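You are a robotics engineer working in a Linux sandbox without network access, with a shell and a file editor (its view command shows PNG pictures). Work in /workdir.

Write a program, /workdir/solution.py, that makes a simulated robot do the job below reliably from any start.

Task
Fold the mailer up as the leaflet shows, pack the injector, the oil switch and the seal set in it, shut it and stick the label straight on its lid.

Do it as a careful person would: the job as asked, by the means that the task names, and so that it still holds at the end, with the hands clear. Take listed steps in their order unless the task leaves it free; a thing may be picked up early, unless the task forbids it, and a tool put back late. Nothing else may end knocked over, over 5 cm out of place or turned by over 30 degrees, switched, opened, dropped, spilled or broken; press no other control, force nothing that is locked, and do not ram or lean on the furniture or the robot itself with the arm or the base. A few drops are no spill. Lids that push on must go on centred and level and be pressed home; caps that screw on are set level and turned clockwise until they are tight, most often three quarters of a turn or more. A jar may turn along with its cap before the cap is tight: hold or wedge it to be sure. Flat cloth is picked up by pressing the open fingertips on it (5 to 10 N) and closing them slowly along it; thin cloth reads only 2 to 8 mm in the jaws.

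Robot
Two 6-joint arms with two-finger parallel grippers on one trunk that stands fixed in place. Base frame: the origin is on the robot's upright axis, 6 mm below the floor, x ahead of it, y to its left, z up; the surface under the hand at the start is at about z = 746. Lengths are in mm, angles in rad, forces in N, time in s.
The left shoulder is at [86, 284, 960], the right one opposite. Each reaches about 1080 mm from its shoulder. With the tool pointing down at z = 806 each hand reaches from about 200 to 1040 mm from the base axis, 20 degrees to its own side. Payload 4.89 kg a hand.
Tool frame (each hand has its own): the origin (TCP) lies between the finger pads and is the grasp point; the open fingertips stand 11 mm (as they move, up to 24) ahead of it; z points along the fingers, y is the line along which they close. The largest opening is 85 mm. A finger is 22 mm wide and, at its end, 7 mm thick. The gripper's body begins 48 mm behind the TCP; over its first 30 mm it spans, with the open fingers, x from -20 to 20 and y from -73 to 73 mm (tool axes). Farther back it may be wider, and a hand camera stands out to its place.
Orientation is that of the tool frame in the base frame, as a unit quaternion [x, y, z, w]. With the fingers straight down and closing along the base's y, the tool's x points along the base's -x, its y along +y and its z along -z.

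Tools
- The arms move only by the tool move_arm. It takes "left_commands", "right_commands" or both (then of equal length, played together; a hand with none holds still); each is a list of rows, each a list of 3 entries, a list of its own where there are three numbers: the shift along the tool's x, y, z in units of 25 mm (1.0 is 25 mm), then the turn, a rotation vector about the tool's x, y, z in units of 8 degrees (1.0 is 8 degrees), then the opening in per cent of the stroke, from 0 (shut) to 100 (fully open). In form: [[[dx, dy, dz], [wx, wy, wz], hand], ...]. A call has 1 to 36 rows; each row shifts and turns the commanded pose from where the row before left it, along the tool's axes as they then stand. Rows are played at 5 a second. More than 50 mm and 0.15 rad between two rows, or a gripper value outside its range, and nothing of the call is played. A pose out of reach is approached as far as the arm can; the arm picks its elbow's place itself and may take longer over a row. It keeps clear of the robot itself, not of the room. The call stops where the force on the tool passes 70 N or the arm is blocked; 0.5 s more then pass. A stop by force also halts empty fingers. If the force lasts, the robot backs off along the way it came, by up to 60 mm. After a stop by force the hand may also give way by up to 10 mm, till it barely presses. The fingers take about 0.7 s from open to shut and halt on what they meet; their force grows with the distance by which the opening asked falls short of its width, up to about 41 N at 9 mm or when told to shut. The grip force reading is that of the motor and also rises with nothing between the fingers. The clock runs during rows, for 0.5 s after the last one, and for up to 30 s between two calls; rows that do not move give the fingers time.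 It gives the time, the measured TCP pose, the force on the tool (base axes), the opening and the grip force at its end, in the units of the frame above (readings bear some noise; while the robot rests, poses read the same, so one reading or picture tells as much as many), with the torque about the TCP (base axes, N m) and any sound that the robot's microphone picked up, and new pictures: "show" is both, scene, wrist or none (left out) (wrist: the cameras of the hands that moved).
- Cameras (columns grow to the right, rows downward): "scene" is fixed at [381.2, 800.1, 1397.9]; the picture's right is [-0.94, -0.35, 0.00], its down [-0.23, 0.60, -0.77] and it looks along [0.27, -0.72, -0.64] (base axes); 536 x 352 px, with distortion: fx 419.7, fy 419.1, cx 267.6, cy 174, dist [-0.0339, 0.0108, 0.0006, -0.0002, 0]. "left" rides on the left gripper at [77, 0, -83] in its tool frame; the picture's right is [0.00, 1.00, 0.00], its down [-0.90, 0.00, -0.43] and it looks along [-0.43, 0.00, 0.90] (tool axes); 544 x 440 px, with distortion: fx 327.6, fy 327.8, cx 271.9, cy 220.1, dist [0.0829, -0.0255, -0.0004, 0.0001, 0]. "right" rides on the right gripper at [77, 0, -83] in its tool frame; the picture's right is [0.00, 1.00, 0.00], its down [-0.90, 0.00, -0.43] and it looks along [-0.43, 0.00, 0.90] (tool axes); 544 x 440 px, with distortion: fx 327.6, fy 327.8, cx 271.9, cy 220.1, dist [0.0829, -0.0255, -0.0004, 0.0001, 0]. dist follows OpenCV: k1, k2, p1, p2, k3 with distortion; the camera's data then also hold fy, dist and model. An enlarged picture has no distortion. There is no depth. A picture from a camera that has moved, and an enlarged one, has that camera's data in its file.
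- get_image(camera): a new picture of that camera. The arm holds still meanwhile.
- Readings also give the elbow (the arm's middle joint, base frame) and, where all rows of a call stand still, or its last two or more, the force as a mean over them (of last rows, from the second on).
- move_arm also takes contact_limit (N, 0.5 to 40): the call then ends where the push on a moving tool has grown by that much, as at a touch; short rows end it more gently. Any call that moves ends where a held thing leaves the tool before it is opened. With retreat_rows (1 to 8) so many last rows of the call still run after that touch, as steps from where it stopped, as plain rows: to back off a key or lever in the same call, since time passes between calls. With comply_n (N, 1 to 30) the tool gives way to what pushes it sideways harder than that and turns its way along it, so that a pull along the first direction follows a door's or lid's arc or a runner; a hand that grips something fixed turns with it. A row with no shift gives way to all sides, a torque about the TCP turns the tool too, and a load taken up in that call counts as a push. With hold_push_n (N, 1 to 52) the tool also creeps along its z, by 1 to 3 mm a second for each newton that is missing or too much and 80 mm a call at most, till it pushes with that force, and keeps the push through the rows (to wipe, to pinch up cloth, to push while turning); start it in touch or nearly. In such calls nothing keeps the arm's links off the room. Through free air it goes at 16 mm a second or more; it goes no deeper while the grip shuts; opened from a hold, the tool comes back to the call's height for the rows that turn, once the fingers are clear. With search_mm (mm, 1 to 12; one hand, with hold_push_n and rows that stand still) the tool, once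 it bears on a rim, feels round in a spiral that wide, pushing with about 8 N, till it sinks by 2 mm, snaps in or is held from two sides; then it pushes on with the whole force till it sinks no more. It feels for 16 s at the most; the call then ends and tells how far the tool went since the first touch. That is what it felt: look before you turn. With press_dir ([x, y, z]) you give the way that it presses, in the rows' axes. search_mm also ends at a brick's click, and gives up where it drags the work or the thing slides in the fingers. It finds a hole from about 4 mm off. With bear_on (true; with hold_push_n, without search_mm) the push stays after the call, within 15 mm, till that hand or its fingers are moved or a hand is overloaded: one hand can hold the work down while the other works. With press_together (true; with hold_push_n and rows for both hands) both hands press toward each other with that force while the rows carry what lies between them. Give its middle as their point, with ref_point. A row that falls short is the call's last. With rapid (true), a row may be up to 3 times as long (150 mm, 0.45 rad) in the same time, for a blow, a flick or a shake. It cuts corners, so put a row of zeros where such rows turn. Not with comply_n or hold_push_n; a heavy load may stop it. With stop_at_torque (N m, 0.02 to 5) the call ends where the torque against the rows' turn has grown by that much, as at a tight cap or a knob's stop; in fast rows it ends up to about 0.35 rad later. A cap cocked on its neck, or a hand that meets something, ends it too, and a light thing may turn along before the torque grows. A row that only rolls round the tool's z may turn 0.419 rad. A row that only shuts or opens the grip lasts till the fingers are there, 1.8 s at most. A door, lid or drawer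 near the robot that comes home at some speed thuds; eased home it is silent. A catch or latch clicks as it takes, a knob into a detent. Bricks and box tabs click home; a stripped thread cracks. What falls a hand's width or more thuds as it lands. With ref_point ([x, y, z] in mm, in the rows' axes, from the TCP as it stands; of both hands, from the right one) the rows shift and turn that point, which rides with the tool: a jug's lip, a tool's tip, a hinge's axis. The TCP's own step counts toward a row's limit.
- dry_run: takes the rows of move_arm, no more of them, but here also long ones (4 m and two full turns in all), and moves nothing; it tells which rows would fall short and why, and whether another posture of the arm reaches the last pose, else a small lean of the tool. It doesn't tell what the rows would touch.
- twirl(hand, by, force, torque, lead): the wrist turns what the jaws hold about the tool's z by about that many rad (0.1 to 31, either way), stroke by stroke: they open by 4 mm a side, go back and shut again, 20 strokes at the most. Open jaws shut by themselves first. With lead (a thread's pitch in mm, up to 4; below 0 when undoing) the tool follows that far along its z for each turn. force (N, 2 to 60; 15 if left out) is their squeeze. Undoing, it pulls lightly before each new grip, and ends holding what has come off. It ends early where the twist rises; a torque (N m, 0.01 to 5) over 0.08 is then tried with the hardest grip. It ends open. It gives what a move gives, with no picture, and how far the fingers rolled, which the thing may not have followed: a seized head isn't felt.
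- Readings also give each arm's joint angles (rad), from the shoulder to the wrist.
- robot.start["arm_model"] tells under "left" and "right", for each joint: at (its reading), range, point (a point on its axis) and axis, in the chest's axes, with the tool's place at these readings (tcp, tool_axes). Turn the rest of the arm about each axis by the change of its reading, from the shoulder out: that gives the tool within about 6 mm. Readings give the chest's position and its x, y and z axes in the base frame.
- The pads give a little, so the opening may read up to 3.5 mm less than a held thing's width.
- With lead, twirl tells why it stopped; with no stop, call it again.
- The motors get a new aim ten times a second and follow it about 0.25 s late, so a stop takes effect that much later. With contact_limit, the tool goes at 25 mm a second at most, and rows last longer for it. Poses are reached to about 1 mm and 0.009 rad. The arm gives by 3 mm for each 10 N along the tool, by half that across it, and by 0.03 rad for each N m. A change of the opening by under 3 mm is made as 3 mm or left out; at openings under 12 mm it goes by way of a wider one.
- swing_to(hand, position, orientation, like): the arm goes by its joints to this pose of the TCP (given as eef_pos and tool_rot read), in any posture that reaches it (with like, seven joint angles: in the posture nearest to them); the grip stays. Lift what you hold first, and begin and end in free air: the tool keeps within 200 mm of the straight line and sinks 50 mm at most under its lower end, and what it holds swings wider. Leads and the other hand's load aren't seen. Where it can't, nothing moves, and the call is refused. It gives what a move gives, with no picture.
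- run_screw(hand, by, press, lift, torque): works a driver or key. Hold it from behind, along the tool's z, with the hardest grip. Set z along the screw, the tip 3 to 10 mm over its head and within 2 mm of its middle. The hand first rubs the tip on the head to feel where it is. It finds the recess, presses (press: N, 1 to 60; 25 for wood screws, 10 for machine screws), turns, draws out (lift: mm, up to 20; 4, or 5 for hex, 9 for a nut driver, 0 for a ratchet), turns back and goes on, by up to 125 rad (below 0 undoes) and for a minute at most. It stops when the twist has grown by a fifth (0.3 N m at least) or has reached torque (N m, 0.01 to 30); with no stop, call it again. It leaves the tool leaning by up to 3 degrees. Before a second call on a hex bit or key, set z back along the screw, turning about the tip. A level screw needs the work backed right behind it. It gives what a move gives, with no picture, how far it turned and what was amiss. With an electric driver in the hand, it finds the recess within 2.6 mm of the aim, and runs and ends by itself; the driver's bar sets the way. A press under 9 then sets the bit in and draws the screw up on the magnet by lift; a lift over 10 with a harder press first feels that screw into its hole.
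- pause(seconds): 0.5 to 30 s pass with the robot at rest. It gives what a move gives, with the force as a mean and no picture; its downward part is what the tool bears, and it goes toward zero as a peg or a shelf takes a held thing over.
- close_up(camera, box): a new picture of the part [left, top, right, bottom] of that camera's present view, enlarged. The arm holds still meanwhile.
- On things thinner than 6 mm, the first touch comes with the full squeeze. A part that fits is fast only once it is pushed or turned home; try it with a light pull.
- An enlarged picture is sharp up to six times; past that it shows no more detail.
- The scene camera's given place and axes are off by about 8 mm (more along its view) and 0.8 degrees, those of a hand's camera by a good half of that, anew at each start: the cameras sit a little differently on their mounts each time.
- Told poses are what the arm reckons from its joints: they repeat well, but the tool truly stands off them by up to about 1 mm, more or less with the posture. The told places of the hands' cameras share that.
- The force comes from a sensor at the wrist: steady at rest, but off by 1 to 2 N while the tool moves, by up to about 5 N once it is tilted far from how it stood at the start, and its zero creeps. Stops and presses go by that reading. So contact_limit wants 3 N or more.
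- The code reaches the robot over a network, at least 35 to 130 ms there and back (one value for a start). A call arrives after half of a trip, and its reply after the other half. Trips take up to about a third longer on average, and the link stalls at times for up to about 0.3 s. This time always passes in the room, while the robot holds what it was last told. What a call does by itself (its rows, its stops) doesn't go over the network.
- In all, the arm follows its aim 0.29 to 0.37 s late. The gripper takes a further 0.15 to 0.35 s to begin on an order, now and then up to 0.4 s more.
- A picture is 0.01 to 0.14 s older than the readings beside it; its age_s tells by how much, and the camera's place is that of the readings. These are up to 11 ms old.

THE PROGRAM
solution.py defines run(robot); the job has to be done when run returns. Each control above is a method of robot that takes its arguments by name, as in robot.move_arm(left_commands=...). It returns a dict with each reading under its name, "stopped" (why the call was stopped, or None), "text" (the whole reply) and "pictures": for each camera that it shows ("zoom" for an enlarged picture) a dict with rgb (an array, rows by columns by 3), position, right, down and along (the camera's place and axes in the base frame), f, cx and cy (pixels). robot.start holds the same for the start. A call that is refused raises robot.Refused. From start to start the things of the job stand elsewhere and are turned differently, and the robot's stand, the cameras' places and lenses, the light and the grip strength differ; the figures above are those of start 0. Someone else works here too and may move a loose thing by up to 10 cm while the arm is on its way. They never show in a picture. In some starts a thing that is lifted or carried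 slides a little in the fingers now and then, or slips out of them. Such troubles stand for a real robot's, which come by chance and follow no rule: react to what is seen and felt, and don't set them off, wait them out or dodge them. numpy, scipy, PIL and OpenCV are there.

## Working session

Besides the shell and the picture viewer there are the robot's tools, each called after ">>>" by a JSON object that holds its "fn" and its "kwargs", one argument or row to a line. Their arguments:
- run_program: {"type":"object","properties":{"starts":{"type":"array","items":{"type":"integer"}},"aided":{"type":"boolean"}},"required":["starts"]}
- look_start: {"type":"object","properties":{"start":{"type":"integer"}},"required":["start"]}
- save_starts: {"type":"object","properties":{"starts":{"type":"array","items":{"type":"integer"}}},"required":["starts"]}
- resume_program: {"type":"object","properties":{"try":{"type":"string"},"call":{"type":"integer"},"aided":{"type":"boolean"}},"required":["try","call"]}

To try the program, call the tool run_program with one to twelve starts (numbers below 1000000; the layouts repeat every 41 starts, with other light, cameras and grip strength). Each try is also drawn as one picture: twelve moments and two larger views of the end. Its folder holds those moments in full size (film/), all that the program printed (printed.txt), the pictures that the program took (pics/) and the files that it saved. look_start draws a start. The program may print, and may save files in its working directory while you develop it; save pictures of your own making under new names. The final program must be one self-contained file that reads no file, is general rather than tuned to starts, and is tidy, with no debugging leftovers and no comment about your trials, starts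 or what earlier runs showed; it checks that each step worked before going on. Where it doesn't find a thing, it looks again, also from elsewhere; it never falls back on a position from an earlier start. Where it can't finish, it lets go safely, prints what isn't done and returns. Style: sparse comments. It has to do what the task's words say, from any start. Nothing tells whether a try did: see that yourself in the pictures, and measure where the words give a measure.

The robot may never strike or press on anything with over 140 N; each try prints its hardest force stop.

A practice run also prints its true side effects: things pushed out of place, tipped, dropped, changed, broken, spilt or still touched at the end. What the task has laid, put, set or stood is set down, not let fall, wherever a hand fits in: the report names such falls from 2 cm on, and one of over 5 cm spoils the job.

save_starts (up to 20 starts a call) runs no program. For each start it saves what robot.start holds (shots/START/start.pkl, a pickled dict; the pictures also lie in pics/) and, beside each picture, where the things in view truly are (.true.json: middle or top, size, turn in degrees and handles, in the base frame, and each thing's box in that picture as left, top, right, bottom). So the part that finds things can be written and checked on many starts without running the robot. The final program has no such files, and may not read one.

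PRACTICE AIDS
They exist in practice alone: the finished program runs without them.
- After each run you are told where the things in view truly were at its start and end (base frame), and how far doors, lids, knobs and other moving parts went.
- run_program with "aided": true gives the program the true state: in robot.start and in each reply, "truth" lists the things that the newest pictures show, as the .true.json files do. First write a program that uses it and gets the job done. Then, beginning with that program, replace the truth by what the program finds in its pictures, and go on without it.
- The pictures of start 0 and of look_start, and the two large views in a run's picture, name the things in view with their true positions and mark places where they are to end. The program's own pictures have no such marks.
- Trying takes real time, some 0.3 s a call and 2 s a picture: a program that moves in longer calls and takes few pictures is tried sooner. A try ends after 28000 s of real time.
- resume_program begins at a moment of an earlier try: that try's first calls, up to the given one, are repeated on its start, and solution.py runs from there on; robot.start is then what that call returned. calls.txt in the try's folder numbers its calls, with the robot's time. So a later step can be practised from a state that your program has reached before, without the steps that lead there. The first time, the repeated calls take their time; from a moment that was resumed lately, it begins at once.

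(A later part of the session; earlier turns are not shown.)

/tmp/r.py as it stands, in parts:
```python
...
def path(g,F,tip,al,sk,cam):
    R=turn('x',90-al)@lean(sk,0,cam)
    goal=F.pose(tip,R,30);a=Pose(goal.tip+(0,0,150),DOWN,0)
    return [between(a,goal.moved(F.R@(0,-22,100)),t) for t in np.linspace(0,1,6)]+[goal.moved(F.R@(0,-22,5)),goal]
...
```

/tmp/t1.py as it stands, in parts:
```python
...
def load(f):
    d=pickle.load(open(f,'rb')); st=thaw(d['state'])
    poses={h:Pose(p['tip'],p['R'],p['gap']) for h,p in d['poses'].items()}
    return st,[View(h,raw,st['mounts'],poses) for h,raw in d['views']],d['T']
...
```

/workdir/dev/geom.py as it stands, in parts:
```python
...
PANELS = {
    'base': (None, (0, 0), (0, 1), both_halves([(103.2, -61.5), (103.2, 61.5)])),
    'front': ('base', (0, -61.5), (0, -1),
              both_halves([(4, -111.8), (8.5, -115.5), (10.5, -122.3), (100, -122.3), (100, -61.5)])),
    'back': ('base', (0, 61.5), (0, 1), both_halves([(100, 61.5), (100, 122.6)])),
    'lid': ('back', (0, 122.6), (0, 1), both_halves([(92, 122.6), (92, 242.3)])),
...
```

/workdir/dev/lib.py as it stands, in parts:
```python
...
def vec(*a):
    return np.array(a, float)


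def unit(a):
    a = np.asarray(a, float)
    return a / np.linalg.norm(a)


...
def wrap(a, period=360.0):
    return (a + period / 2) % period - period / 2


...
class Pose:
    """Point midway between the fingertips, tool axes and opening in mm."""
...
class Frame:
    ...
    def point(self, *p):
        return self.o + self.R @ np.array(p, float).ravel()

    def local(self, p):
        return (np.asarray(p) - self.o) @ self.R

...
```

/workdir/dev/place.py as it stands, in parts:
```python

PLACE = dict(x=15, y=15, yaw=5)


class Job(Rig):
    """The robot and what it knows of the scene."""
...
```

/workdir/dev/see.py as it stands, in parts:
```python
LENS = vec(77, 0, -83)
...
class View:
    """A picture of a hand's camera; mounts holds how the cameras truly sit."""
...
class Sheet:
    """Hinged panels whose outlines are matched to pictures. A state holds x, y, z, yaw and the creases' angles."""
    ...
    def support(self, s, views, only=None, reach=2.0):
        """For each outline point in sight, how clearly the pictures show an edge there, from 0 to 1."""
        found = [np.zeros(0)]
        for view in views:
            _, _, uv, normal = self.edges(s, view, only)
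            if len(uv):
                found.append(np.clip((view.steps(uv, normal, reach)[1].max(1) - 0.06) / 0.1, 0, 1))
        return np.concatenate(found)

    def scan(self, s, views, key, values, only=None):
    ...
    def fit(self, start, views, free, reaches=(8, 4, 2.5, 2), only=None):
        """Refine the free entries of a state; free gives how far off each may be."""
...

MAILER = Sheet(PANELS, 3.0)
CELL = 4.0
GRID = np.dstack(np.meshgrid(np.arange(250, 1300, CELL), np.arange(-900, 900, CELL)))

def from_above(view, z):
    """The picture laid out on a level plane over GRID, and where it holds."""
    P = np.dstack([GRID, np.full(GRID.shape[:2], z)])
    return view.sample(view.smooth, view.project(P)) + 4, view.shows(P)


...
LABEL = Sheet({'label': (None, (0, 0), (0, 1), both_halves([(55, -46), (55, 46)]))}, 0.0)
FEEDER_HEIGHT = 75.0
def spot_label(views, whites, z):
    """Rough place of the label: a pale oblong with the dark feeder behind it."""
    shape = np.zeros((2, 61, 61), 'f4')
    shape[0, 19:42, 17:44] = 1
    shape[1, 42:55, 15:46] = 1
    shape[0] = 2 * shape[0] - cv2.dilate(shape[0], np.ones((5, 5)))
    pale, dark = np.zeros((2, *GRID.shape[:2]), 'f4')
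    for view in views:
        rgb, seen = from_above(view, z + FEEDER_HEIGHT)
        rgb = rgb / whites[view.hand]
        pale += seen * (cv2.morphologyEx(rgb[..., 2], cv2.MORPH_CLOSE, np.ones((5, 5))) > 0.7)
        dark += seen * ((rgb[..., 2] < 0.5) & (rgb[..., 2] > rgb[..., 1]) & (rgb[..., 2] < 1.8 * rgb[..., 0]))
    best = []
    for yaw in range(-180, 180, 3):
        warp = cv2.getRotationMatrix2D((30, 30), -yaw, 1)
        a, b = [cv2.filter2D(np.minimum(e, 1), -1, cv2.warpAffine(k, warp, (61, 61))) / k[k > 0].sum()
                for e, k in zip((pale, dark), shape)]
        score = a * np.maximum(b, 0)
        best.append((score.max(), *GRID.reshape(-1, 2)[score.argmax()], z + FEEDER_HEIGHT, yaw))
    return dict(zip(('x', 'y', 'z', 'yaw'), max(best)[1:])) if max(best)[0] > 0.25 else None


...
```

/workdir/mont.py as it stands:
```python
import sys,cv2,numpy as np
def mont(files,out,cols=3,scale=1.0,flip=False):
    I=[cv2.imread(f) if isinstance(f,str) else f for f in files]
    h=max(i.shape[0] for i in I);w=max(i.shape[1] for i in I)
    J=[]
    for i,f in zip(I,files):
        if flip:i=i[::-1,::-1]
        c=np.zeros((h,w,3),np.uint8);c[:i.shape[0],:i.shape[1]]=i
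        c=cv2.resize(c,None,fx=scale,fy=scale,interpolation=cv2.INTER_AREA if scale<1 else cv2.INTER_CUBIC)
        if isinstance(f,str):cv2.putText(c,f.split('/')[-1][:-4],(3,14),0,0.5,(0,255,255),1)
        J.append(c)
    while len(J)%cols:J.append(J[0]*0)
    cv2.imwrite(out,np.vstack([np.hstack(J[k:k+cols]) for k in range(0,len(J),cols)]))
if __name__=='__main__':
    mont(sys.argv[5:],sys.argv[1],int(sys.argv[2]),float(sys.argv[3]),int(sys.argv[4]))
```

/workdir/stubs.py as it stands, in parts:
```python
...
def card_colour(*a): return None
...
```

```bash
cd /workdir && python3 - <<'E'
import glob,re
n=0
for f in sorted(glob.glob('runs/0[345]*/log.txt')):
    L=open(f).read().split('\n'); last=None; has=False
    for i,l in enumerate(L):
        if l.startswith('grip'):
            last=(i,float(re.search(r't=([\d.]+)',[x for x in L[:i] if x.startswith('t=')][-1]).group(1)),l); has=True
        if 'left the tool' in l and last and i-last[0]<10: print(f[5:18],last[2],'dt %.1f'%(float(l[2:].split()[0])-last[1]),l[8:75])
    n+=has
print(n)
E
grep -h "CART" runs/05*/log.txt | grep -E " -(1[5-9]|2[0-9])[0-9]\." | awk '{print $2,$3,$(NF-2),$(NF-1),$NF}' | grep -v " t[0-3]$" | head; cat model.py | head -150
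```

```text
034_start21/l grip 45.2 14.0 dt 1.6 | l -287,147,53 e 0,0,0 F 0,1,0 g 41.2 stopped in row 5 (left hand)
036_start2/lo grip 35.6 12.6 dt 2.0  l 75,-348,58 e 0,0,0 F 0,0,0 g 31.3 stopped in row 7 (left hand): 
051_start11/l grip 35.2 16.2 dt 3.0 | l -208,-18,82 e 0,0,0 F -1,0,1 g 31.2 stopped in row 12 (left han
051_start4/lo grip 35.5 12.6 dt 2.2 | l -312,86,64 e 0,0,0 F 0,0,0 g 31.2 stopped in row 7 (left hand):
052_start60/l grip 45.2 15.0 dt 1.5 | l -274,86,53 e 0,0,0 F -1,0,-1 g 41.2 stopped in row 5 (left hand
052_start61/l grip 35.7 16.5 dt 1.6  l 298,336,58 e 0,0,0 F 0,-1,0 g 30.9 stopped in row 5 (left hand):
052_start65/l grip 35.6 22.1 dt 1.9 | l -316,-56,63 e 0,0,0 F 0,0,0 g 30.8 stopped in row 7 (left hand)
055_start107/ grip 45.6 11.1 dt 1.5 | l -433,24,53 e 0,0,0 F 0,0,0 g 40.8 stopped in row 5 (left hand):
52
"""Offline kinematics and clearance checks."""
import pickle,os,sys,re
import numpy as np,cv2
from scipy.spatial.transform import Rotation as Rot
def load(*files):
    ns={}
    cwd=os.getcwd(); os.chdir('/tmp')
    exec(compile(''.join(open('/workdir/dev/'+f).read() for f in files),'sol','exec'),ns); os.chdir(cwd)
    return ns
START=pickle.load(open('/workdir/shots/0/start.pkl','rb'))
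IDX=[0,1,3,4,5,6]
def rod(a,t):
    K=np.array([[0,-a[2],a[1]],[a[2],0,-a[0]],[-a[1],a[0],0]]);return np.eye(3)+np.sin(t)*K+(1-np.cos(t))*K@K
class Arm:
    def __init__(s,h):
        m=START['arm_model'][h]; s.q0=np.array(m['at'])[IDX]; s.rng=np.array(m['range'])[IDX]
        s.P=np.array(m['point'])[IDX]+[0,0,960]; s.A=np.array(m['axis'])[IDX]; s.A/=np.linalg.norm(s.A,axis=1)[:,None]
        s.tcp=np.array(m['tcp'])+[0,0,960]; s.R=np.array(m['tool_axes']).T; s.q=s.q0.copy(); s.rng[2,1]=np.radians(159)
    def fk(s,q):
        R=np.eye(3);t=np.zeros(3);P=[];A=[]
        for p,a,d in zip(s.P,s.A,q-s.q0):
            P.append(R@p+t);A.append(R@a);r=rod(a,d);t=t+R@(p-r@p);R=R@r
        return R@s.tcp+t,R@s.R,np.array(P),np.array(A)
    def ik(s,p,R):
        q=s.q.copy()
        for i in range(30):
            t,r,P,A=s.fk(q);e=np.r_[(p-t)/300,Rot.from_matrix(R@r.T).as_rotvec()]
            if np.abs(e).max()<1e-4:break
            J=np.vstack([np.cross(A,t-P).T/300,A.T]);d=np.linalg.solve(J.T@J+1e-4*np.eye(6),J.T@e)
            q=np.clip(q+d/max(1,np.abs(d).max()/.3),s.rng[:,0],s.rng[:,1])
        s.q=q;return np.abs(e).max()*300
    def capsules(s):
        t,r,P,A=s.fk(s.q);z=r[:,2]
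        lat=P[4]-P[3];lat/=np.linalg.norm(lat);wc=t-z*242;ax=wc-P[4];ax/=np.linalg.norm(ax)
        return {'upper':(P[1],P[2]+lat*131,58),'fore':(P[2],P[3],42),'w1':(P[3]-lat*15,P[4],42),'w2':(P[4]-ax*15,wc,42),'w3':(wc-z*15,t-z*141,40)}
def tipl(g): return np.sqrt(57.5**2-(g/2-5.5)**2)-33
def box(P,lo,hi):
    lo,hi=np.array(lo),np.array(hi);d=np.abs(P-(lo+hi)/2)-(hi-lo)/2
    return np.linalg.norm(np.maximum(d,0),axis=1)+np.minimum(d.max(1),0)
def seg(P,a,b):
    a,b=np.array(a,float),np.array(b,float);t=np.clip((P-a)@(b-a)/((b-a)@(b-a)),0,1);return np.linalg.norm(P-a-t[:,None]*(b-a),axis=1)
def ext(d2,d1): return np.hypot(np.maximum(d2,0),np.maximum(d1,0))+np.minimum(np.maximum(d1,d2),0)
def grip_sdf(P,gap):
    Q=P.copy();Q[:,1]=np.abs(Q[:,1]);h=gap/2;z=tipl(gap);X=np.abs(P[:,0])
    return {'pad':ext(box(Q[:,[0,2]],(-6,z-33),(6,z-5))-5,np.abs(Q[:,1]-h-3.65)-3.65),'backing':box(Q,(-7,h+7,z-40),(7,h+14,z-7.5)),
     'knuckle':ext(seg(Q[:,1:],(h+8,z-45),(h+27,z-52))-6.5,X-13.5),
     'link':np.minimum(ext(seg(Q[:,1:],(h+8,z-50),(13,-78))-6.5,X-19.5),ext(seg(Q[:,1:],(h+27,z-52),(59+3*gap/85,-72-22*gap/85))-6.5,X-16)),
     'palm':np.minimum(box(Q,(-21,-44,-105),(21,44,-70)),box(Q,(-21,-20,-70),(21,20,-49))),
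     'body':ext(np.hypot(P[:,0],P[:,1])-38,np.abs(P[:,2]+150)-47),
     'cam':box(Q,(62,-21,-125),(102,21,-86)),'sbox':box(Q,(-58,-16,-130),(-34,16,-88))}
_c={}
def grip_cloud(gap):
    k=int(round(gap/5))*5
    if k not in _c:
        G=np.mgrid[-60:106:5,-80:81:5,-200:26:5].reshape(3,-1).T.astype(float)
        d=np.min(list(grip_sdf(G,k).values()),0);_c[k]=G[(d<0.5)&(d>-4.5)][::2]
    return _c[k]
def panel_clouds(ns):
    out={}
    for n,(_,_,_,poly) in ns['PANELS'].items():
        p=np.array(poly,'f4');pts=[a+(b-a)*t for a,b in zip(p,np.roll(p,-1,0)) for t in np.arange(0,1,3/max(3,np.linalg.norm(b-a)))]
        pts+=[(x,y) for x in np.arange(p[:,0].min(),p[:,0].max(),7) for y in np.arange(p[:,1].min(),p[:,1].max(),7) if cv2.pointPolygonTest(p,(float(x),float(y)),False)>0]
        out[n]=np.c_[np.array(pts),np.full(len(pts),1.5)]
    return out
class Fake:
    """Plays rows kinematically and reports reach, arm-arm, table and mailer clearances."""
    class Refused(Exception): pass
    def __init__(s,ns,start=START,near=4,verbose=True):
        s.ns=ns;s.start=start;s.arm={h:Arm(h) for h in ('left','right')};s.t=0;s.near=near;s.verbose=verbose
        s.p={h:np.array(start[h+'_eef_pos']) for h in s.arm};s.R={h:Rot.from_quat(start[h+'_tool_rot']).as_matrix() for h in s.arm};s.g={h:85. for h in s.arm}
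        s.clouds=panel_clouds(ns);s.rig=None;s.extra={};s.issues=[]
        for h in s.arm:s.arm[h].ik(s.p[h],s.R[h])
    def reply(s):
        r={'stopped':None,'text':'time_s','time_s':s.t}
        for h in s.arm: r.update({h+'_eef_pos':s.p[h].tolist(),h+'_tool_rot':Rot.from_matrix(s.R[h]).as_quat().tolist(),h+'_ft_force':[0,0,10],h+'_grip_width':s.g[h],h+'_joint angles':np.insert(s.arm[h].q,2,0).tolist()})
        return r
    def get_image(s,**k): return {}
    close_up=get_image
    def dry_run(s,**k):
        import copy
        (h,c),=k.items();h=h.split('_')[0];a=copy.deepcopy(s.arm[h]);p,R=s.p[h],s.R[h]
        for d,w,g in c:
            p0,R0=p,R
            for t in (.25,.5,.75,1):
                p=p0+R0@np.array(d)*25*t;R=R0@Rot.from_rotvec(np.radians(np.array(w)*8*t)).as_matrix()
                if not feasible(a,type('P',(),dict(tcp=p,R=R))): return {'text':'fall short'}
        return {'text':''}
    def pause(s,**k): return s.reply()
    def move_arm(s,left_commands=None,right_commands=None,**k):
        cmd={h:c for h,c in (('left',left_commands),('right',right_commands)) if c};W={}
        def low(key,d,lim):
            if d<lim and d<W.get(key,(1e9,))[0]:W[key]=(d,i)
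        M=M1=s.rig.M;M0=getattr(s,'M0',M);s.M0=M;ang={k:v for k,v in s.rig.box.items() if k in s.clouds}
        cl=dict(s.extra);old=getattr(s,'old',ang);s.old=dict(ang)
        N=len(next(iter(cmd.values())))
        NM=max([i+1 for c in cmd.values() for i,r in enumerate(c) if np.abs(r[0]).max()>1e-9]+[1])
        for i in range(min(N,NM+1)):
            if not s.quiet and (i==0 or old!=ang or (M0.o!=M1.o).any()):
                tt=min(1,(i+1)/NM);M=s.ns['Frame'](M0.o+tt*(M1.o-M0.o),M0.yaw+tt*s.ns['wrap'](M1.yaw-M0.yaw)) if np.linalg.norm(M1.o-M0.o)<300 and ang else M1;an={n:old.get(n,0)*(1-tt)+tt*ang.get(n,0) for n in s.clouds}
                for n,c in s.clouds.items():
                    R,t=s.ns['panel_frame'](n,an);cl[n]=(c@R.T+t)@M.R.T+M.o
            for h,c in cmd.items():
                d,w,g=c[i];d=np.array(d)*25;w=np.radians(np.array(w)*8)
                assert np.linalg.norm(d)<=50 and np.linalg.norm(w)<=.15,(d,w)
                s.p[h]=s.p[h]+s.R[h]@d;s.R[h]=s.R[h]@Rot.from_rotvec(w).as_matrix();s.g[h]=g*.85
                a=s.arm[h];e=a.ik(s.p[h],s.R[h]);low(h[0]+' REACH',-e,-1)
                if s.quiet: continue
                mg=np.minimum(a.q-a.rng[:,0],a.rng[:,1]-a.q);low(h[0]+' JOINT%d'%mg.argmin(),np.degrees(mg.min()),4)
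                P=a.fk(a.q)[2];low(h[0]+' SHOULDER',min(min(seg(np.linspace(p,q,6),P[0]-[0,0,160],P[0]).min(),seg(np.linspace(p,q,6),P[0],P[1]).min())-r for k,(p,q,r) in a.capsules().items() if k[0]=='w')-125,8)
                low(h[0]+' SING',np.degrees(abs(np.arcsin(np.sin(a.q[4])))),15)
                for n,c in cl.items():
                    L=(c-s.p[h])@s.R[h];L=L[(np.abs(L[:,:2]).max(1)<115)&(L[:,2]<35)&(L[:,2]>-210)]
                    if len(L):
                        D={k:v.min()-1.5 for k,v in grip_sdf(L,s.g[h]).items()}
                        nm=n if isinstance(n,str) else n[0]+'+-'[n[1]<0]
                        low(h[0]+' tip/'+nm,min(D.pop('pad'),D.pop('backing')),s.near or 10)
                        k2=min(D,key=D.get);low(h[0]+' '+k2.upper()+'/'+nm,D[k2],s.near or 10)
                allc=np.vstack(list(cl.values()))[::3]
                for k2,(p,q,r) in a.capsules().items(): low(h[0]+' '+k2.upper()+'/things',seg(allc,p,q).min()-r,15)
                if M is not None:
                    G=grip_cloud(s.g[h]);G=G[G[:,2]<-15]@s.R[h].T+s.p[h];G=G[s.edge.local(G)[:,1]>0]
                    if len(G):low(h[0]+' TABLE',G[:,2].min()-M.o[2],8)
                for k2,(p,q,r) in a.capsules().items():
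                    pts=np.linspace(p,q,8);E=s.edge.local(pts);low(h[0]+' %s/TABLE'%k2,np.hypot(np.minimum(E[:,1],0),np.maximum(E[:,2],0)).min()-r,20)
                    if k2!='upper': low(h[0]+' %s/TRUNK'%k2,min(box(pts,(-130,-520,700),(150,520,800)).min(),seg(pts,(0,0,700),(0,0,1600)).min()-30)-r-35,10)
            if s.quiet: continue
            C={h:s.arm[h].capsules() for h in s.arm}
            for h,o in (('left','right'),('right','left')):
                G=grip_cloud(s.g[h])@s.R[h].T+s.p[h]
                for k2,(p,q,r) in C[o].items():
                    low('ARMS',seg(G,p,q).min()-r,25)
                    for k3,(p3,q3,r3) in C[h].items(): low('ARMS',seg(np.linspace(p3,q3,12),p,q).min()-r-r3,25)
            if np.linalg.norm(s.p['left']-s.p['right'])<330: low('HANDS',np.min(list(grip_sdf((G-s.p['left'])@s.R['left'],s.g['left']).values())),20)
        s.t+=N/5+.6
        f=sys._getframe(1);where=[]
        while f and len(where)<2:
            if f.f_code.co_filename=='sol' and f.f_code.co_name not in('move','look'):where.append('%s:%d'%(f.f_code.co_name,f.f_lineno-f.f_code.co_firstlineno))
            f=f.f_back
        if not os.environ.get('TIP'): W={k:v for k,v in W.items() if ' tip/' not in k}
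        if W and not s.quiet:
            s.issues.append((where,W))
            if s.verbose:print('<'.join(where),'(%d)'%N,'; '.join('%s %.0f@%d'%(k,*v) for k,v in W.items()))
        return s.reply()
def summary(fakes,top=25):
    A={}
    for tag,f in fakes:
        for where,W in f.issues:
            for k,v in W.items():
                a=A.setdefault('<'.join(where),{}).setdefault(k,[1e9,None,set()]);a[2].add(tag)
                if v[0]<a[0]:a[0],a[1]=v[0],tag
```

View /workdir/runs/059_start27/film.png

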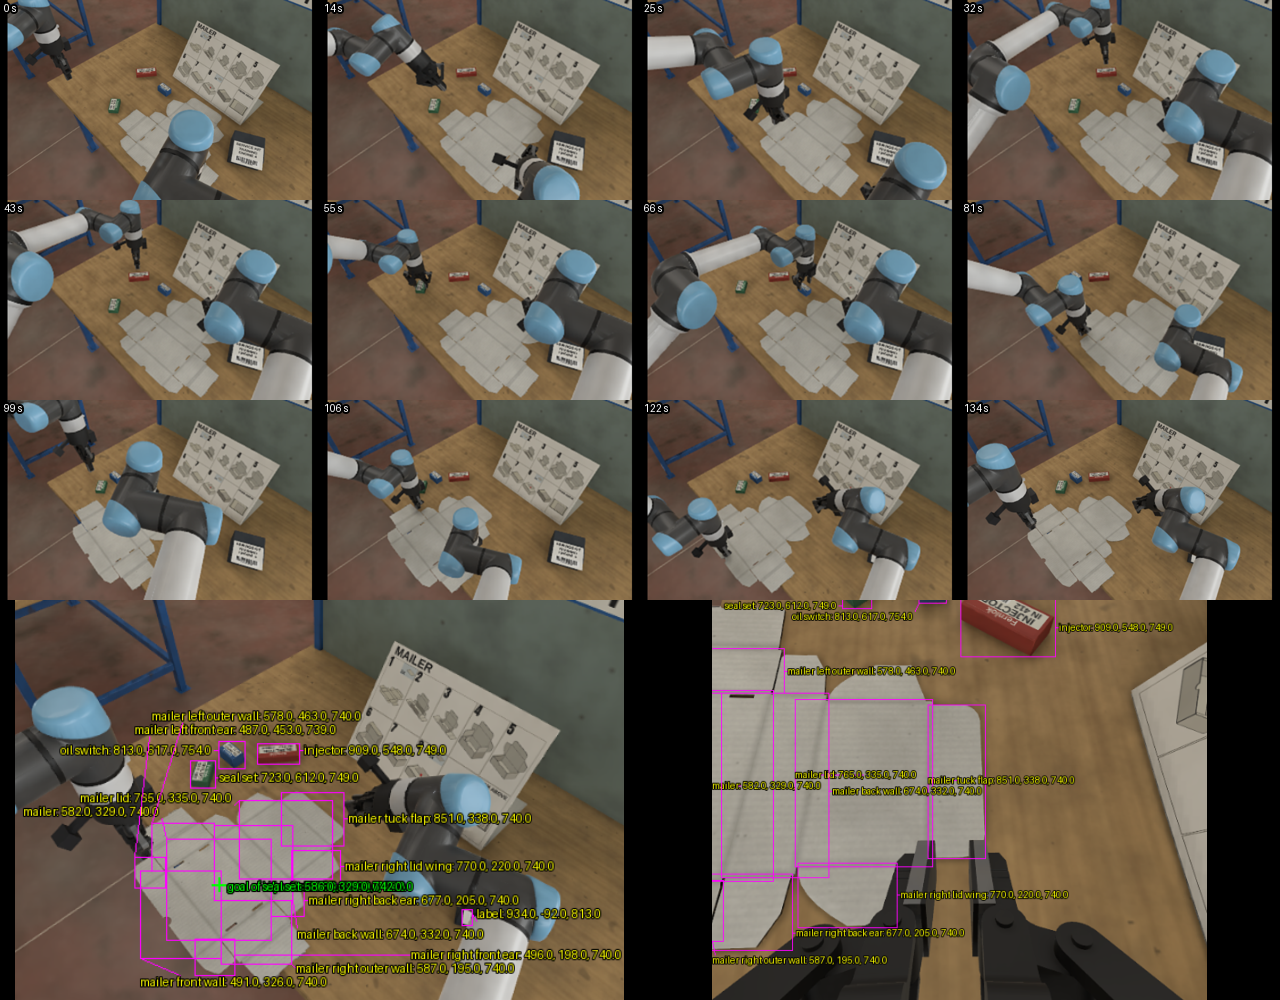

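>>> {"fn": "save_starts", "kwargs": {
  "starts": [26,27,28,29,30,31,32,33,34,35]
}}

```text
shots/26: start.pkl, pics/000_scene.true.json, pics/000_right.true.json, pics/000_left.true.json
shots/27: start.pkl, pics/000_scene.true.json, pics/000_right.true.json, pics/000_left.true.json
shots/28: start.pkl, pics/000_scene.true.json, pics/000_right.true.json, pics/000_left.true.json
shots/29: start.pkl, pics/000_scene.true.json, pics/000_right.true.json, pics/000_left.true.json
shots/30: start.pkl, pics/000_scene.true.json, pics/000_right.true.json, pics/000_left.true.json
shots/31: start.pkl, pics/000_scene.true.json, pics/000_right.true.json, pics/000_left.true.json
shots/32: start.pkl, pics/000_scene.true.json, pics/000_right.true.json, pics/000_left.true.json
shots/33: start.pkl, pics/000_scene.true.json, pics/000_right.true.json, pics/000_left.true.json
shots/34: start.pkl, pics/000_scene.true.json, pics/000_right.true.json, pics/000_left.true.json
shots/35: start.pkl, pics/000_scene.true.json, pics/000_right.true.json, pics/000_left.true.json
```

```bash
cd /workdir && cat > addl.py <<'E'
import pickle,json,glob,model,numpy as np
from PIL import Image
ns=model.load(*[f+'.py' for f in 'lib geom see place fold pack shut label main dbg'.split()])
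L=pickle.load(open('layouts.pkl','rb'))
for n in range(26,36):
    T={}
    for f in glob.glob(f'shots/{n}/pics/*.true.json'):
        d=json.load(open(f)); d=d if isinstance(d,list) else d.get('things',d)
        for t in d: T[t['name']]=t
    z=T['mailer']['centre'][2]-1.5
    views=[]
    for f in sorted(glob.glob(f'runs/059_start{n}/pics/0*.png'))[3:5]:
        p=json.load(open(f[:-3]+'json')); p['rgb']=np.array(Image.open(f).convert('RGB'))
        views.append(ns['View'](f[:-4].split('_')[-1],p,{},{}))
    e=ns['table_edge'](views,z)
    L[n]={k:(*T[k]['centre'][:2],T[k]['yaw']) for k in ('mailer','label','injector','seal set','oil switch') if k in T}|dict(z=z,edge=(e.o[0],e.yaw))
    if len(L[n])<7: print(n,'missing',list(L[n]))
pickle.dump(L,open('layouts.pkl','wb'))
Frame=ns['Frame']
class G: pass
for n,l in L.items():
    if 'label' not in l: continue
    g=G(); g.label=dict(zip(('x','y','yaw'),l['label']),z=815); g.edge=Frame((l['edge'][0],0,740),l['edge'][1])
    c=g.edge.local([ns['feeder'](g).point(c*(120,164,0)) for c in ns['CORNERS']])
    print(n,'edge %.0f %.0f'%l['edge'],'label %.0f %.0f %.0f'%tuple(l['label']),'feeder u %.0f..%.0f d %.0f..%.0f'%(c[:,0].min(),c[:,0].max(),c[:,1].min(),c[:,1].max()),'work',ns['workplace'](g).o[:2].round(),'bench',ns['bench'](g).o[:2].round())
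E
python3 addl.py
```

```text
0 edge 433 -90 label 681 -267 -83 feeder u 193..332 d 195..372 work [453. 107.] bench [620.  37.]
1 edge 538 -94 label 693 -453 -123 feeder u 368..553 d 114..315 work [560.  39.] bench [621. -35.]
2 edge 427 -90 label 690 -412 -90 feeder u 351..471 d 218..383 work [447.  40.] bench [620. -31.]
3 edge 466 -91 label 824 -319 -78 feeder u 224..379 d 307..494 work [488.  75.] bench [620.   2.]
4 edge 537 -93 label 675 -270 -115 feeder u 190..364 d 85..282 work [562. 109.] bench [624.  36.]
5 edge 479 -94 label 664 -491 -59 feeder u 359..552 d 148..351 work [502.  38.] bench [617. -40.]
6 edge 554 -86 label 916 -393 -67 feeder u 324..490 d 269..463 work [571.  41.] bench [641. -24.]
7 edge 457 -91 label 806 -295 -72 feeder u 197..363 d 289..483 work [478. 103.] bench [620.  31.]
8 edge 460 -95 label 800 -409 -131 feeder u 301..494 d 303..506 work [484.  38.] bench [617. -44.]
9 edge 518 -85 label 946 -324 -107 feeder u 287..460 d 333..530 work [534.  42.] bench [622. -21.]
10 edge 443 -85 label 666 -387 -115 feeder u 331..518 d 116..318 work [459.  42.] bench [622. -13.]
11 edge 475 -96 label 790 -370 -120 feeder u 262..438 d 286..484 work [499.  38.] bench [616. -45.]
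12 edge 433 -95 label 622 -415 -98 feeder u 335..463 d 175..345 work [456.  38.] bench [617. -46.]
13 edge 460 -90 label 600 -390 -72 feeder u 296..461 d 78..271 work [480.  40.] bench [620. -30.]
14 edge 427 -90 label 731 -408 -99 feeder u 343..489 d 246..427 work [447.  40.] bench [620. -29.]
15 edge 494 -83 label 692 -314 -115 feeder u 259..448 d 90..293 work [509.  43.] bench [623. -15.]
16 edge 409 -94 label 541 -235 -119 feeder u 152..330 d 80..280 work [439. 146.] bench [624.  64.]
17 edge 504 -94 label 701 -345 -72 feeder u 232..404 d 154..351 work [528.  67.] bench [620.  -9.]
18 edge 567 -91 label 932 -395 -81 feeder u 311..457 d 315..497 work [588.  40.] bench [652. -31.]
19 edge 452 -89 label 644 -370 -100 feeder u 305..454 d 130..314 work [471.  40.] bench [620. -28.]
20 edge 544 -95 label 827 -462 -87 feeder u 357..499 d 271..451 work [568.  38.] bench [626. -38.]
21 edge 591 -84 label 801 -289 -69 feeder u 220..379 d 120..309 work [603.  82.] bench [675.  19.]
22 edge 554 -85 label 852 -276 -121 feeder u 224..418 d 201..405 work [568.  77.] bench [638.  13.]
23 edge 571 -93 label 863 -501 -65 feeder u 378..561 d 247..448 work [593.  39.] bench [654. -34.]
24 edge 443 -94 label 692 -409 -74 feeder u 294..463 d 213..408 work [466.  39.] bench [617. -42.]
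25 edge 492 -92 label 907 -316 -126 feeder u 226..417 d 354..557 work [515.  73.] bench [620.  -0.]
26 edge 444 -93 label 667 -337 -91 feeder u 262..387 d 191..359 work [466.  39.] bench [618. -39.]
27 edge 579 -86 label 934 -92 -59 feeder u 10..191 d 279..480 work [579. 291.] bench [648. 226.]
28 edge 416 -93 label 756 -391 -73 feeder u 274..444 d 297..493 work [438.  39.] bench [618. -41.]
29 edge 484 -84 label 851 -211 -103 feeder u 175..342 d 281..475 work [491. 126.] bench [614.  68.]
30 edge 443 -88 label 793 -182 -104 feeder u 124..284 d 283..473 work [457. 177.] bench [616. 112.]
31 edge 570 -83 label 932 -107 -89 feeder u 87..224 d 294..470 work [563. 214.] bench [636. 153.]
32 edge 545 -85 label 836 -275 -84 feeder u 236..359 d 220..386 work [560.  66.] bench [630.   1.]
33 edge 578 -91 label 809 -363 -92 feeder u 297..420 d 192..357 work [599.  40.] bench [662. -32.]
34 edge 538 -93 label 723 -424 -89 feeder u 346..477 d 157..329 work [560.  39.] bench [621. -34.]
35 edge 540 -88 label 686 -292 -56 feeder u 185..373 d 63..266 work [555. 116.] bench [623.  49.]
```

```bash
cd /workdir && cat > replay.py <<'E'
"""Feed a run's pictures to the survey stage"""
import pickle,json,glob,model,sys,numpy as np
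from PIL import Image
for n in map(int,sys.argv[2:]):
    ns=model.load(*[f+'.py' for f in 'lib geom see place fold pack shut label main dbg'.split()])
    pics=iter(sorted(glob.glob(f'runs/{sys.argv[1]}_start{n}/pics/*.png'))[3:])
    l=pickle.load(open('layouts.pkl','rb'))[n%41]
    class Fake(model.Fake):
        def get_image(s,camera):
            f=next(pics); assert camera in f
            p=json.load(open(f[:-3]+'json')); p['rgb']=np.array(Image.open(f).convert('RGB')); return {'pictures':{camera:p}}
    f=Fake(ns,pickle.load(open(f'shots/{n}/start.pkl','rb')),verbose=False); f.quiet=True
    g=ns['Job'](f); f.rig=type('R',(),dict(M=ns['Frame']((0,0,0),0),box={}))
    ns['survey'](g)
    print(n,'label',np.round([g.label[k] for k in ('x','y','yaw')],1),l['label'],'edge',g.edge.o.round(),round(g.edge.yaw,1),np.round(l['edge'],1),'work',ns['workplace'](g).o.round())
E
python3 replay.py 059 27 31; python3 - <<'E'
import glob
for d in sorted(glob.glob('/workdir/runs/05[25]*')):
    try: S=[eval(open(f'{d}/s_{s}.txt').read())[1]['box'] for s in ('raise_back','raise_front','right_wall','right_latch')]
    except Exception as e: continue
    print(d[-8:],[('%.1f %.1f %.1f'%tuple(b[k]-a[k] for k in ('x','y','yaw'))) for a,b in zip(S,S[1:])])
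E
```

```text
27 label [936.6 -82.5  30.7] (934.0, -92.0, -59.0) edge [583.   0. 732.] -86.6 [579. -86.] work [583. 330. 732.]
31 label [ 930.1 -109.8  -89.2] (932.0, -107.0, -89.0) edge [572.   1. 740.] -83.6 [570.  -82.8] work [568. 216. 740.]
_start47 ['-0.8 0.5 0.9', '3.7 0.9 1.4', '-0.6 -0.5 0.1']
_start56 ['-4.7 1.2 1.7', '3.1 0.3 1.1', '-0.0 -0.3 -0.0']
_start58 ['-1.8 1.3 1.2', '2.7 0.2 1.0', '-0.1 -0.1 0.1']
_start59 ['-1.6 1.3 1.7', '3.3 -0.3 1.4', '0.1 -0.0 0.1']
_start60 ['-3.0 1.3 1.2', '1.4 0.2 0.8', '0.0 -0.9 0.0']
_start61 ['-1.5 1.4 1.4', '1.9 -0.1 0.8', '-0.2 -0.3 0.1']
_start63 ['-1.6 1.5 1.3', '2.2 0.5 1.0', '0.2 -0.2 0.0']
_start64 ['-2.8 1.1 1.2', '2.5 -0.0 1.1', '-0.0 -0.4 0.1']
_start65 ['-2.7 1.2 1.1', '0.3 -0.1 0.3', '0.5 0.3 -0.0']
_start66 ['-2.9 1.5 1.2', '1.7 -0.0 0.7', '0.2 -0.0 0.0']
start107 ['-3.3 0.9 1.5', '2.3 0.3 0.9', '-0.1 -0.2 0.0']
_start41 ['-3.3 1.4 1.3', '2.6 -0.2 1.1', '0.2 0.1 0.1']
_start42 ['0.4 1.1 1.2', '2.9 -0.1 1.3', '-0.1 0.2 0.1']
_start56 ['-3.8 1.2 1.7', '2.3 0.2 1.0', '0.5 -0.2 -0.0']
_start61 ['-1.9 1.2 1.2', '1.8 -0.2 0.9', '-0.1 -0.3 0.0']
_start62 ['-2.8 0.3 1.1', '2.7 0.2 1.1', '-0.1 -0.4 0.0']
_start88 ['-1.2 1.2 1.7', '3.0 -0.1 1.2', '-0.2 -0.5 0.1']
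_start97 ['-4.1 0.8 1.5', '1.5 -0.3 0.6', '0.7 -0.2 -0.1']
_start99 ['-3.0 1.2 1.3', '2.3 -0.2 1.0', '-0.1 -0.3 0.0']
```

```bash
cd /workdir/runs/059_start27/pics; python3 /workdir/mont.py /tmp/a.png 4 0.7 0 $(ls 0*.png | sed -n 4,11p)
```

```text
(no output)
```

View /tmp/a.png

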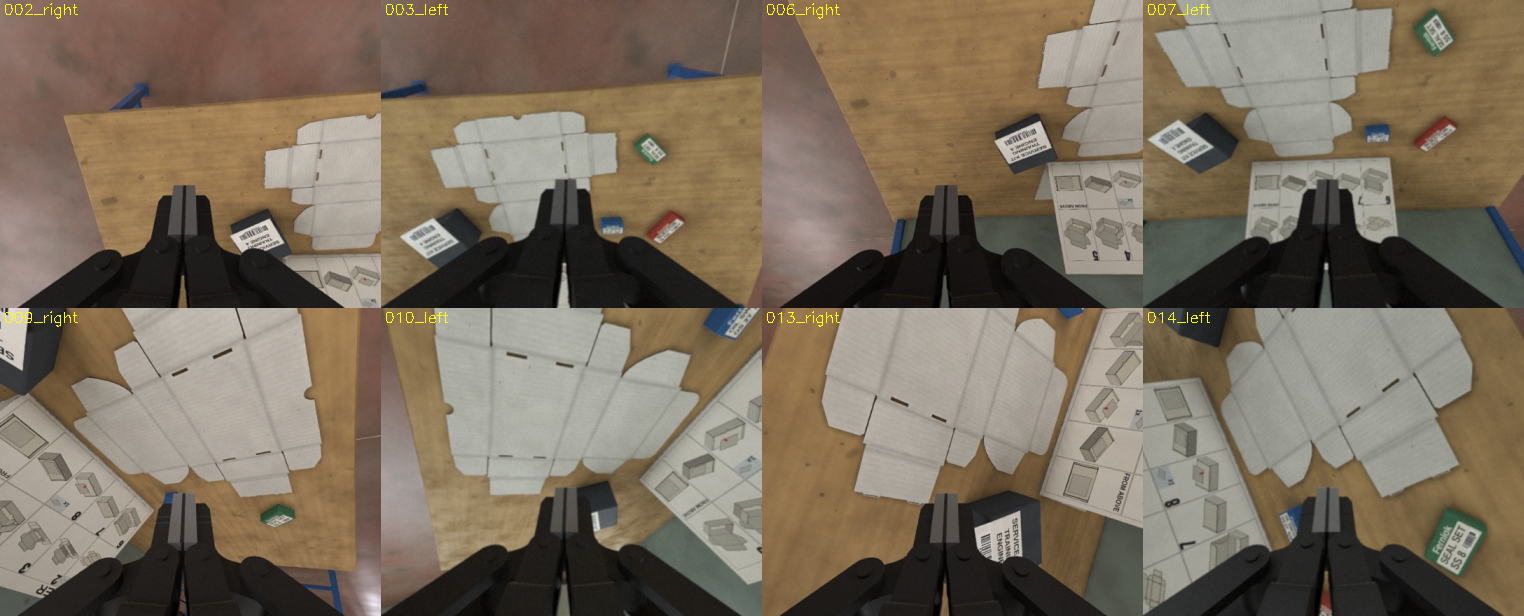

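```bash
cd /workdir && cat > tl2.py <<'E'
import pickle,json,glob,model,sys,numpy as np,cv2,os
from PIL import Image
from multiprocessing import Pool
ns=model.load(*[f+'.py' for f in 'lib geom see place fold pack shut label main dbg'.split()]); globals().update({k:v for k,v in ns.items() if not k.startswith('__')})
LL=pickle.load(open('/workdir/layouts.pkl','rb'))
def scores(views, whites, z, mode):
    shape = np.zeros((2, 61, 61), 'f4')
    shape[0, 19:42, 17:44] = 1
    shape[1, 42:55, 15:46] = 1
    shape[0] = 2 * shape[0] - cv2.dilate(shape[0], np.ones((5, 5)))
    pale, dark, count = np.zeros((3, *GRID.shape[:2]), 'f4')
    for view in views:
        rgb, seen = from_above(view, z + FEEDER_HEIGHT)
        rgb = rgb / whites[view.hand]
        count += seen
        pale += seen * (cv2.morphologyEx(rgb[..., 2], cv2.MORPH_CLOSE, np.ones((5, 5))) > 0.7)
        dark += seen * ((rgb[..., 2] < 0.5) & (rgb[..., 2] > rgb[..., 1]) & (rgb[..., 2] < 1.8 * rgb[..., 0]))
    E=[np.minimum(e,1) if mode==0 else (e/np.maximum(count,1))**mode for e in (pale,dark)]
    best = []
    for yaw in range(-180, 180, 3):
        warp = cv2.getRotationMatrix2D((30, 30), -yaw, 1)
        a, b = [cv2.filter2D(e, -1, cv2.warpAffine(k, warp, (61, 61))) / k[k > 0].sum() for e, k in zip(E, shape)]
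        score = a * np.maximum(b, 0)
        best.append((score.max(), *GRID.reshape(-1, 2)[score.argmax()], yaw))
    return np.array(best)
def one(d):
    n=int(d.split('start')[1]); l=LL[n%41]
    views=[]
    for f in sorted(glob.glob(d+'/pics/*.png'))[3:7]:
        p=json.load(open(f[:-3]+'json')); p['rgb']=np.array(Image.open(f).convert('RGB')); h=f[:-4].split('_')[-1]
        A=np.column_stack([p[k] for k in('right','down','along')]); R=A@np.column_stack([(0,1,0),unit((-.9,0,-.43)),unit((-.43,0,.9))]).T
        views.append(View(h,p,{},{h:Pose(vec(*p['position'])-R@LENS+R[:,2]*24,R,0)}))
    s=dict(zip(('x','y','yaw'),l['mailer']),z=l['z']); w=card_colour(views,s)
    out=[]
    for mode in (0,1,2):
        B=scores(views,w,l['z'],mode); good=(abs(wrap(B[:,3]-l['label'][2]))<30)&(np.hypot(B[:,1]-l['label'][0],B[:,2]-l['label'][1])<40)
        out+=[B[good,0].max(initial=0),B[abs(wrap(B[:,3]-l['label'][2]))>45,0].max()]
    return n,out
if __name__=='__main__':
    D={d.split('start')[1]:d for d in sorted(glob.glob('/workdir/runs/0[45]*')) if os.path.exists(d+'/pics/003_left.png') and len(os.listdir(d+'/pics'))>60 and d[14:17] in('047','051','052','055','058','059')}
    R=Pool(2).map(one,list(D.values()))
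    A=np.array([o for n,o in R]); N=np.array([n for n,o in R]); print(len(N))
    for m in range(3):
        r=A[:,2*m+1]/A[:,2*m]; i=np.argsort(-r)[:5]; j=np.argsort(A[:,2*m])[:4]
        print(m,'worst ratio',[(N[k],round(r[k],2)) for k in i],'lowest',[(N[k],round(A[k,2*m],2)) for k in j])
E
time python3 tl2.py | sed 's/np\.[a-z]*[0-9]*//g'
```

```text
47
0 worst ratio [((30), (1.0)), ((31), (0.96)), ((29), (0.9)), ((64), (0.88)), ((88), (0.75))] lowest [((9), (0.6)), ((59), (0.6)), ((50), (0.62)), ((148), (0.63))]
1 worst ratio [((64), (0.82)), ((88), (0.73)), ((31), (0.72)), ((47), (0.71)), ((87), (0.7))] lowest [((12), (0.44)), ((60), (0.51)), ((1), (0.52)), ((31), (0.53))]
2 worst ratio [((64), (0.8)), ((87), (0.73)), ((88), (0.72)), ((47), (0.7)), ((12), (0.7))] lowest [((12), (0.29)), ((60), (0.42)), ((1), (0.42)), ((31), (0.44))]
real	1m20.670s
user	2m31.896s
sys	0m3.657s
```

```bash
cd /workdir && python3 - <<'E'
import re
s=open('tl2.py').read()
s=s.replace("    best = []\n","    global EV; EV=E\n    best = []\n").replace("for mode in (0,1,2)","for mode in (1,)")
s=s[:s.index("if __name__")]
exec(s)
ims=[]
for n in (27,64,88,31,47,12):
    d=sorted(glob.glob(f'/workdir/runs/05*_start{n}'))[-1]; print(one(d)); l=LL[n%41]['label']
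    i,j=int((l[1]+900)/4),int((l[0]-250)/4)
    ims.append(cv2.resize(np.dstack([EV[0],EV[0],np.maximum(EV[1],0)])[i-35:i+35,j-30:j+40],None,fx=3,fy=3,interpolation=0))
Image.fromarray((np.hstack(ims)*255).astype('u1')).save('/tmp/a.png')
E
```

```text
(27, [np.float64(0.6570430994033813), np.float64(0.4182252883911133)])
(64, [np.float64(0.727750301361084), np.float64(0.5955771207809448)])
(88, [np.float64(0.6751393675804138), np.float64(0.4911603629589081)])
(31, [np.float64(0.5283597111701965), np.float64(0.3829362690448761)])
(47, [np.float64(0.6741194725036621), np.float64(0.47734007239341736)])
(12, [np.float64(0.4362861216068268), np.float64(0.260883092880249)])
```

View /tmp/a.png

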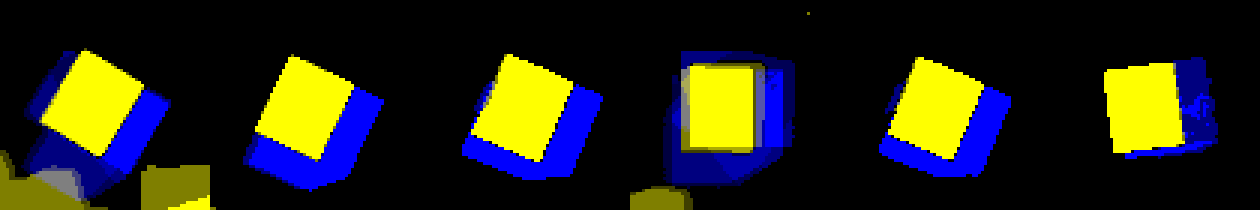

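```bash
cd /workdir && cp -r dev dev_058 && python3 - <<'E'
s=open('dev/see.py').read()
s=s.replace("""    pale, dark = np.zeros((2, *GRID.shape[:2]), 'f4')
""","""    pale, dark, count = np.zeros((3, *GRID.shape[:2]), 'f4')
""").replace("""        pale += seen * (cv2.morph""","""        count += seen
        pale += seen * (cv2.morph""").replace("cv2.filter2D(np.minimum(e, 1), -1,","cv2.filter2D(e / np.maximum(count, 1), -1,").replace("""    return dict(zip(('x', 'y', 'z', 'yaw'), max(best)[1:])) if max(best)[0] > 0.25 else None
""","""    found = [(0.15, None)]
    for score, *place in [max(best[k:k + 15]) for k in range(0, len(best), 15)]:
        state = LABEL.fit(dict(zip(('x', 'y', 'z', 'yaw'), place)), views, PLACE)
        found.append((score * LABEL.support(state, views).mean(), state))
    return max(found, key=lambda f: f[0])[1]
""").replace('"""Rough place of the label: a pale','"""The place of the label: a pale').replace("MAILER = Sheet(PANELS, 3.0)\n","MAILER = Sheet(PANELS, 3.0)\nPLACE = dict(x=15, y=15, yaw=5)\n")
s=s.replace("        found = [np.zeros(0)]\n","        found = []\n").replace("        return np.concatenate(found)\n","        return np.concatenate(found or [[0.0]])\n")
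open('dev/see.py','w').write(s)
s=open('dev/place.py').read()
s=s.replace("PLACE = dict(x=15, y=15, yaw=5)\n\n\n","")
open('dev/place.py','w').write(s)
E
grep -n "support(" dev/*.py | cut -c1-150
python3 - <<'E'
import os
os.chdir('/workdir')
s=open('tl2.py').read()
s=s[:s.index("    out=[]")]+'''
    src=open('/workdir/dev/see.py').read(); src=src[src.index('def spot_label'):src.index('def card_colour')].replace('max(found, key=lambda f: f[0])[1]','found[1:]'); exec(src,ns)
    F=ns['spot_label'](views,w,l['z'])
    good=lambda s: abs(wrap(s['yaw']-l['label'][2]))<8 and np.hypot(s['x']-l['label'][0],s['y']-l['label'][1])<25
    return n,[max([a for a,s in F if good(s)],default=0),max(a for a,s in F if not good(s))]
'''+s[s.index("if __name__"):].replace('range(3)','range(1)').replace('>60','>30')
open('tl3.py','w').write(s)
E
python3 tl3.py | sed 's/np\.[a-z]*[0-9]*//g'
```

```text
dev/fold.py:25:    return (MAILER.support(state, views, moved) - 0.5).sum(), state
dev/fold.py:31:    return max(fits, key=lambda s: (MAILER.support(s, views) - 0.5).sum())
dev/fold.py:45:    versus(g, 'measure %.2f' % MAILER.support(state, views).mean(), [n for k in ranges for n in carried_by(k) if abs(state[n]) > 3])  #
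dev/label.py:41:        note('label support %.2f' % LABEL.support(state, views).mean())  # DEBUG
dev/label.py:42:        if LABEL.support(state, views).mean() > 0.7:
dev/label.py:64:        note('label support %.2f' % LABEL.support(g.label, views, reach=6).mean())  # DEBUG
dev/label.py:65:        if LABEL.support(g.label, views, reach=6).mean() < 0.6:
dev/label.py:77:        if LABEL.support(g.label, g.look(hands=['right']), reach=4).mean() < 0.6:
dev/place.py:49:            if MAILER.support(state, views, reach=5).sum() > 200:
dev/place.py:216:    note('support %.2f' % MAILER.support(state, views).mean(), 'lag', g.M.local(frame_of(state).o).round(1), round(state['yaw'] - g.M
dev/place.py:217:    if MAILER.support(state, views).mean() < 0.6:
dev/see.py:138:    def support(self, s, views, only=None, reach=2.0):
dev/see.py:148:        scores = [(self.support({**s, key: v}, views, only) - 0.4).sum() for v in values]
dev/see.py:333:        found.append((score * LABEL.support(state, views).mean(), state))
51
0 worst ratio [((88), (0.68)), ((6), (0.43)), ((47), (0.41)), ((13), (0.4)), ((31), (0.4))] lowest [((31), (0.43)), ((12), (0.44)), ((60), (0.51)), ((1), (0.52))]
```

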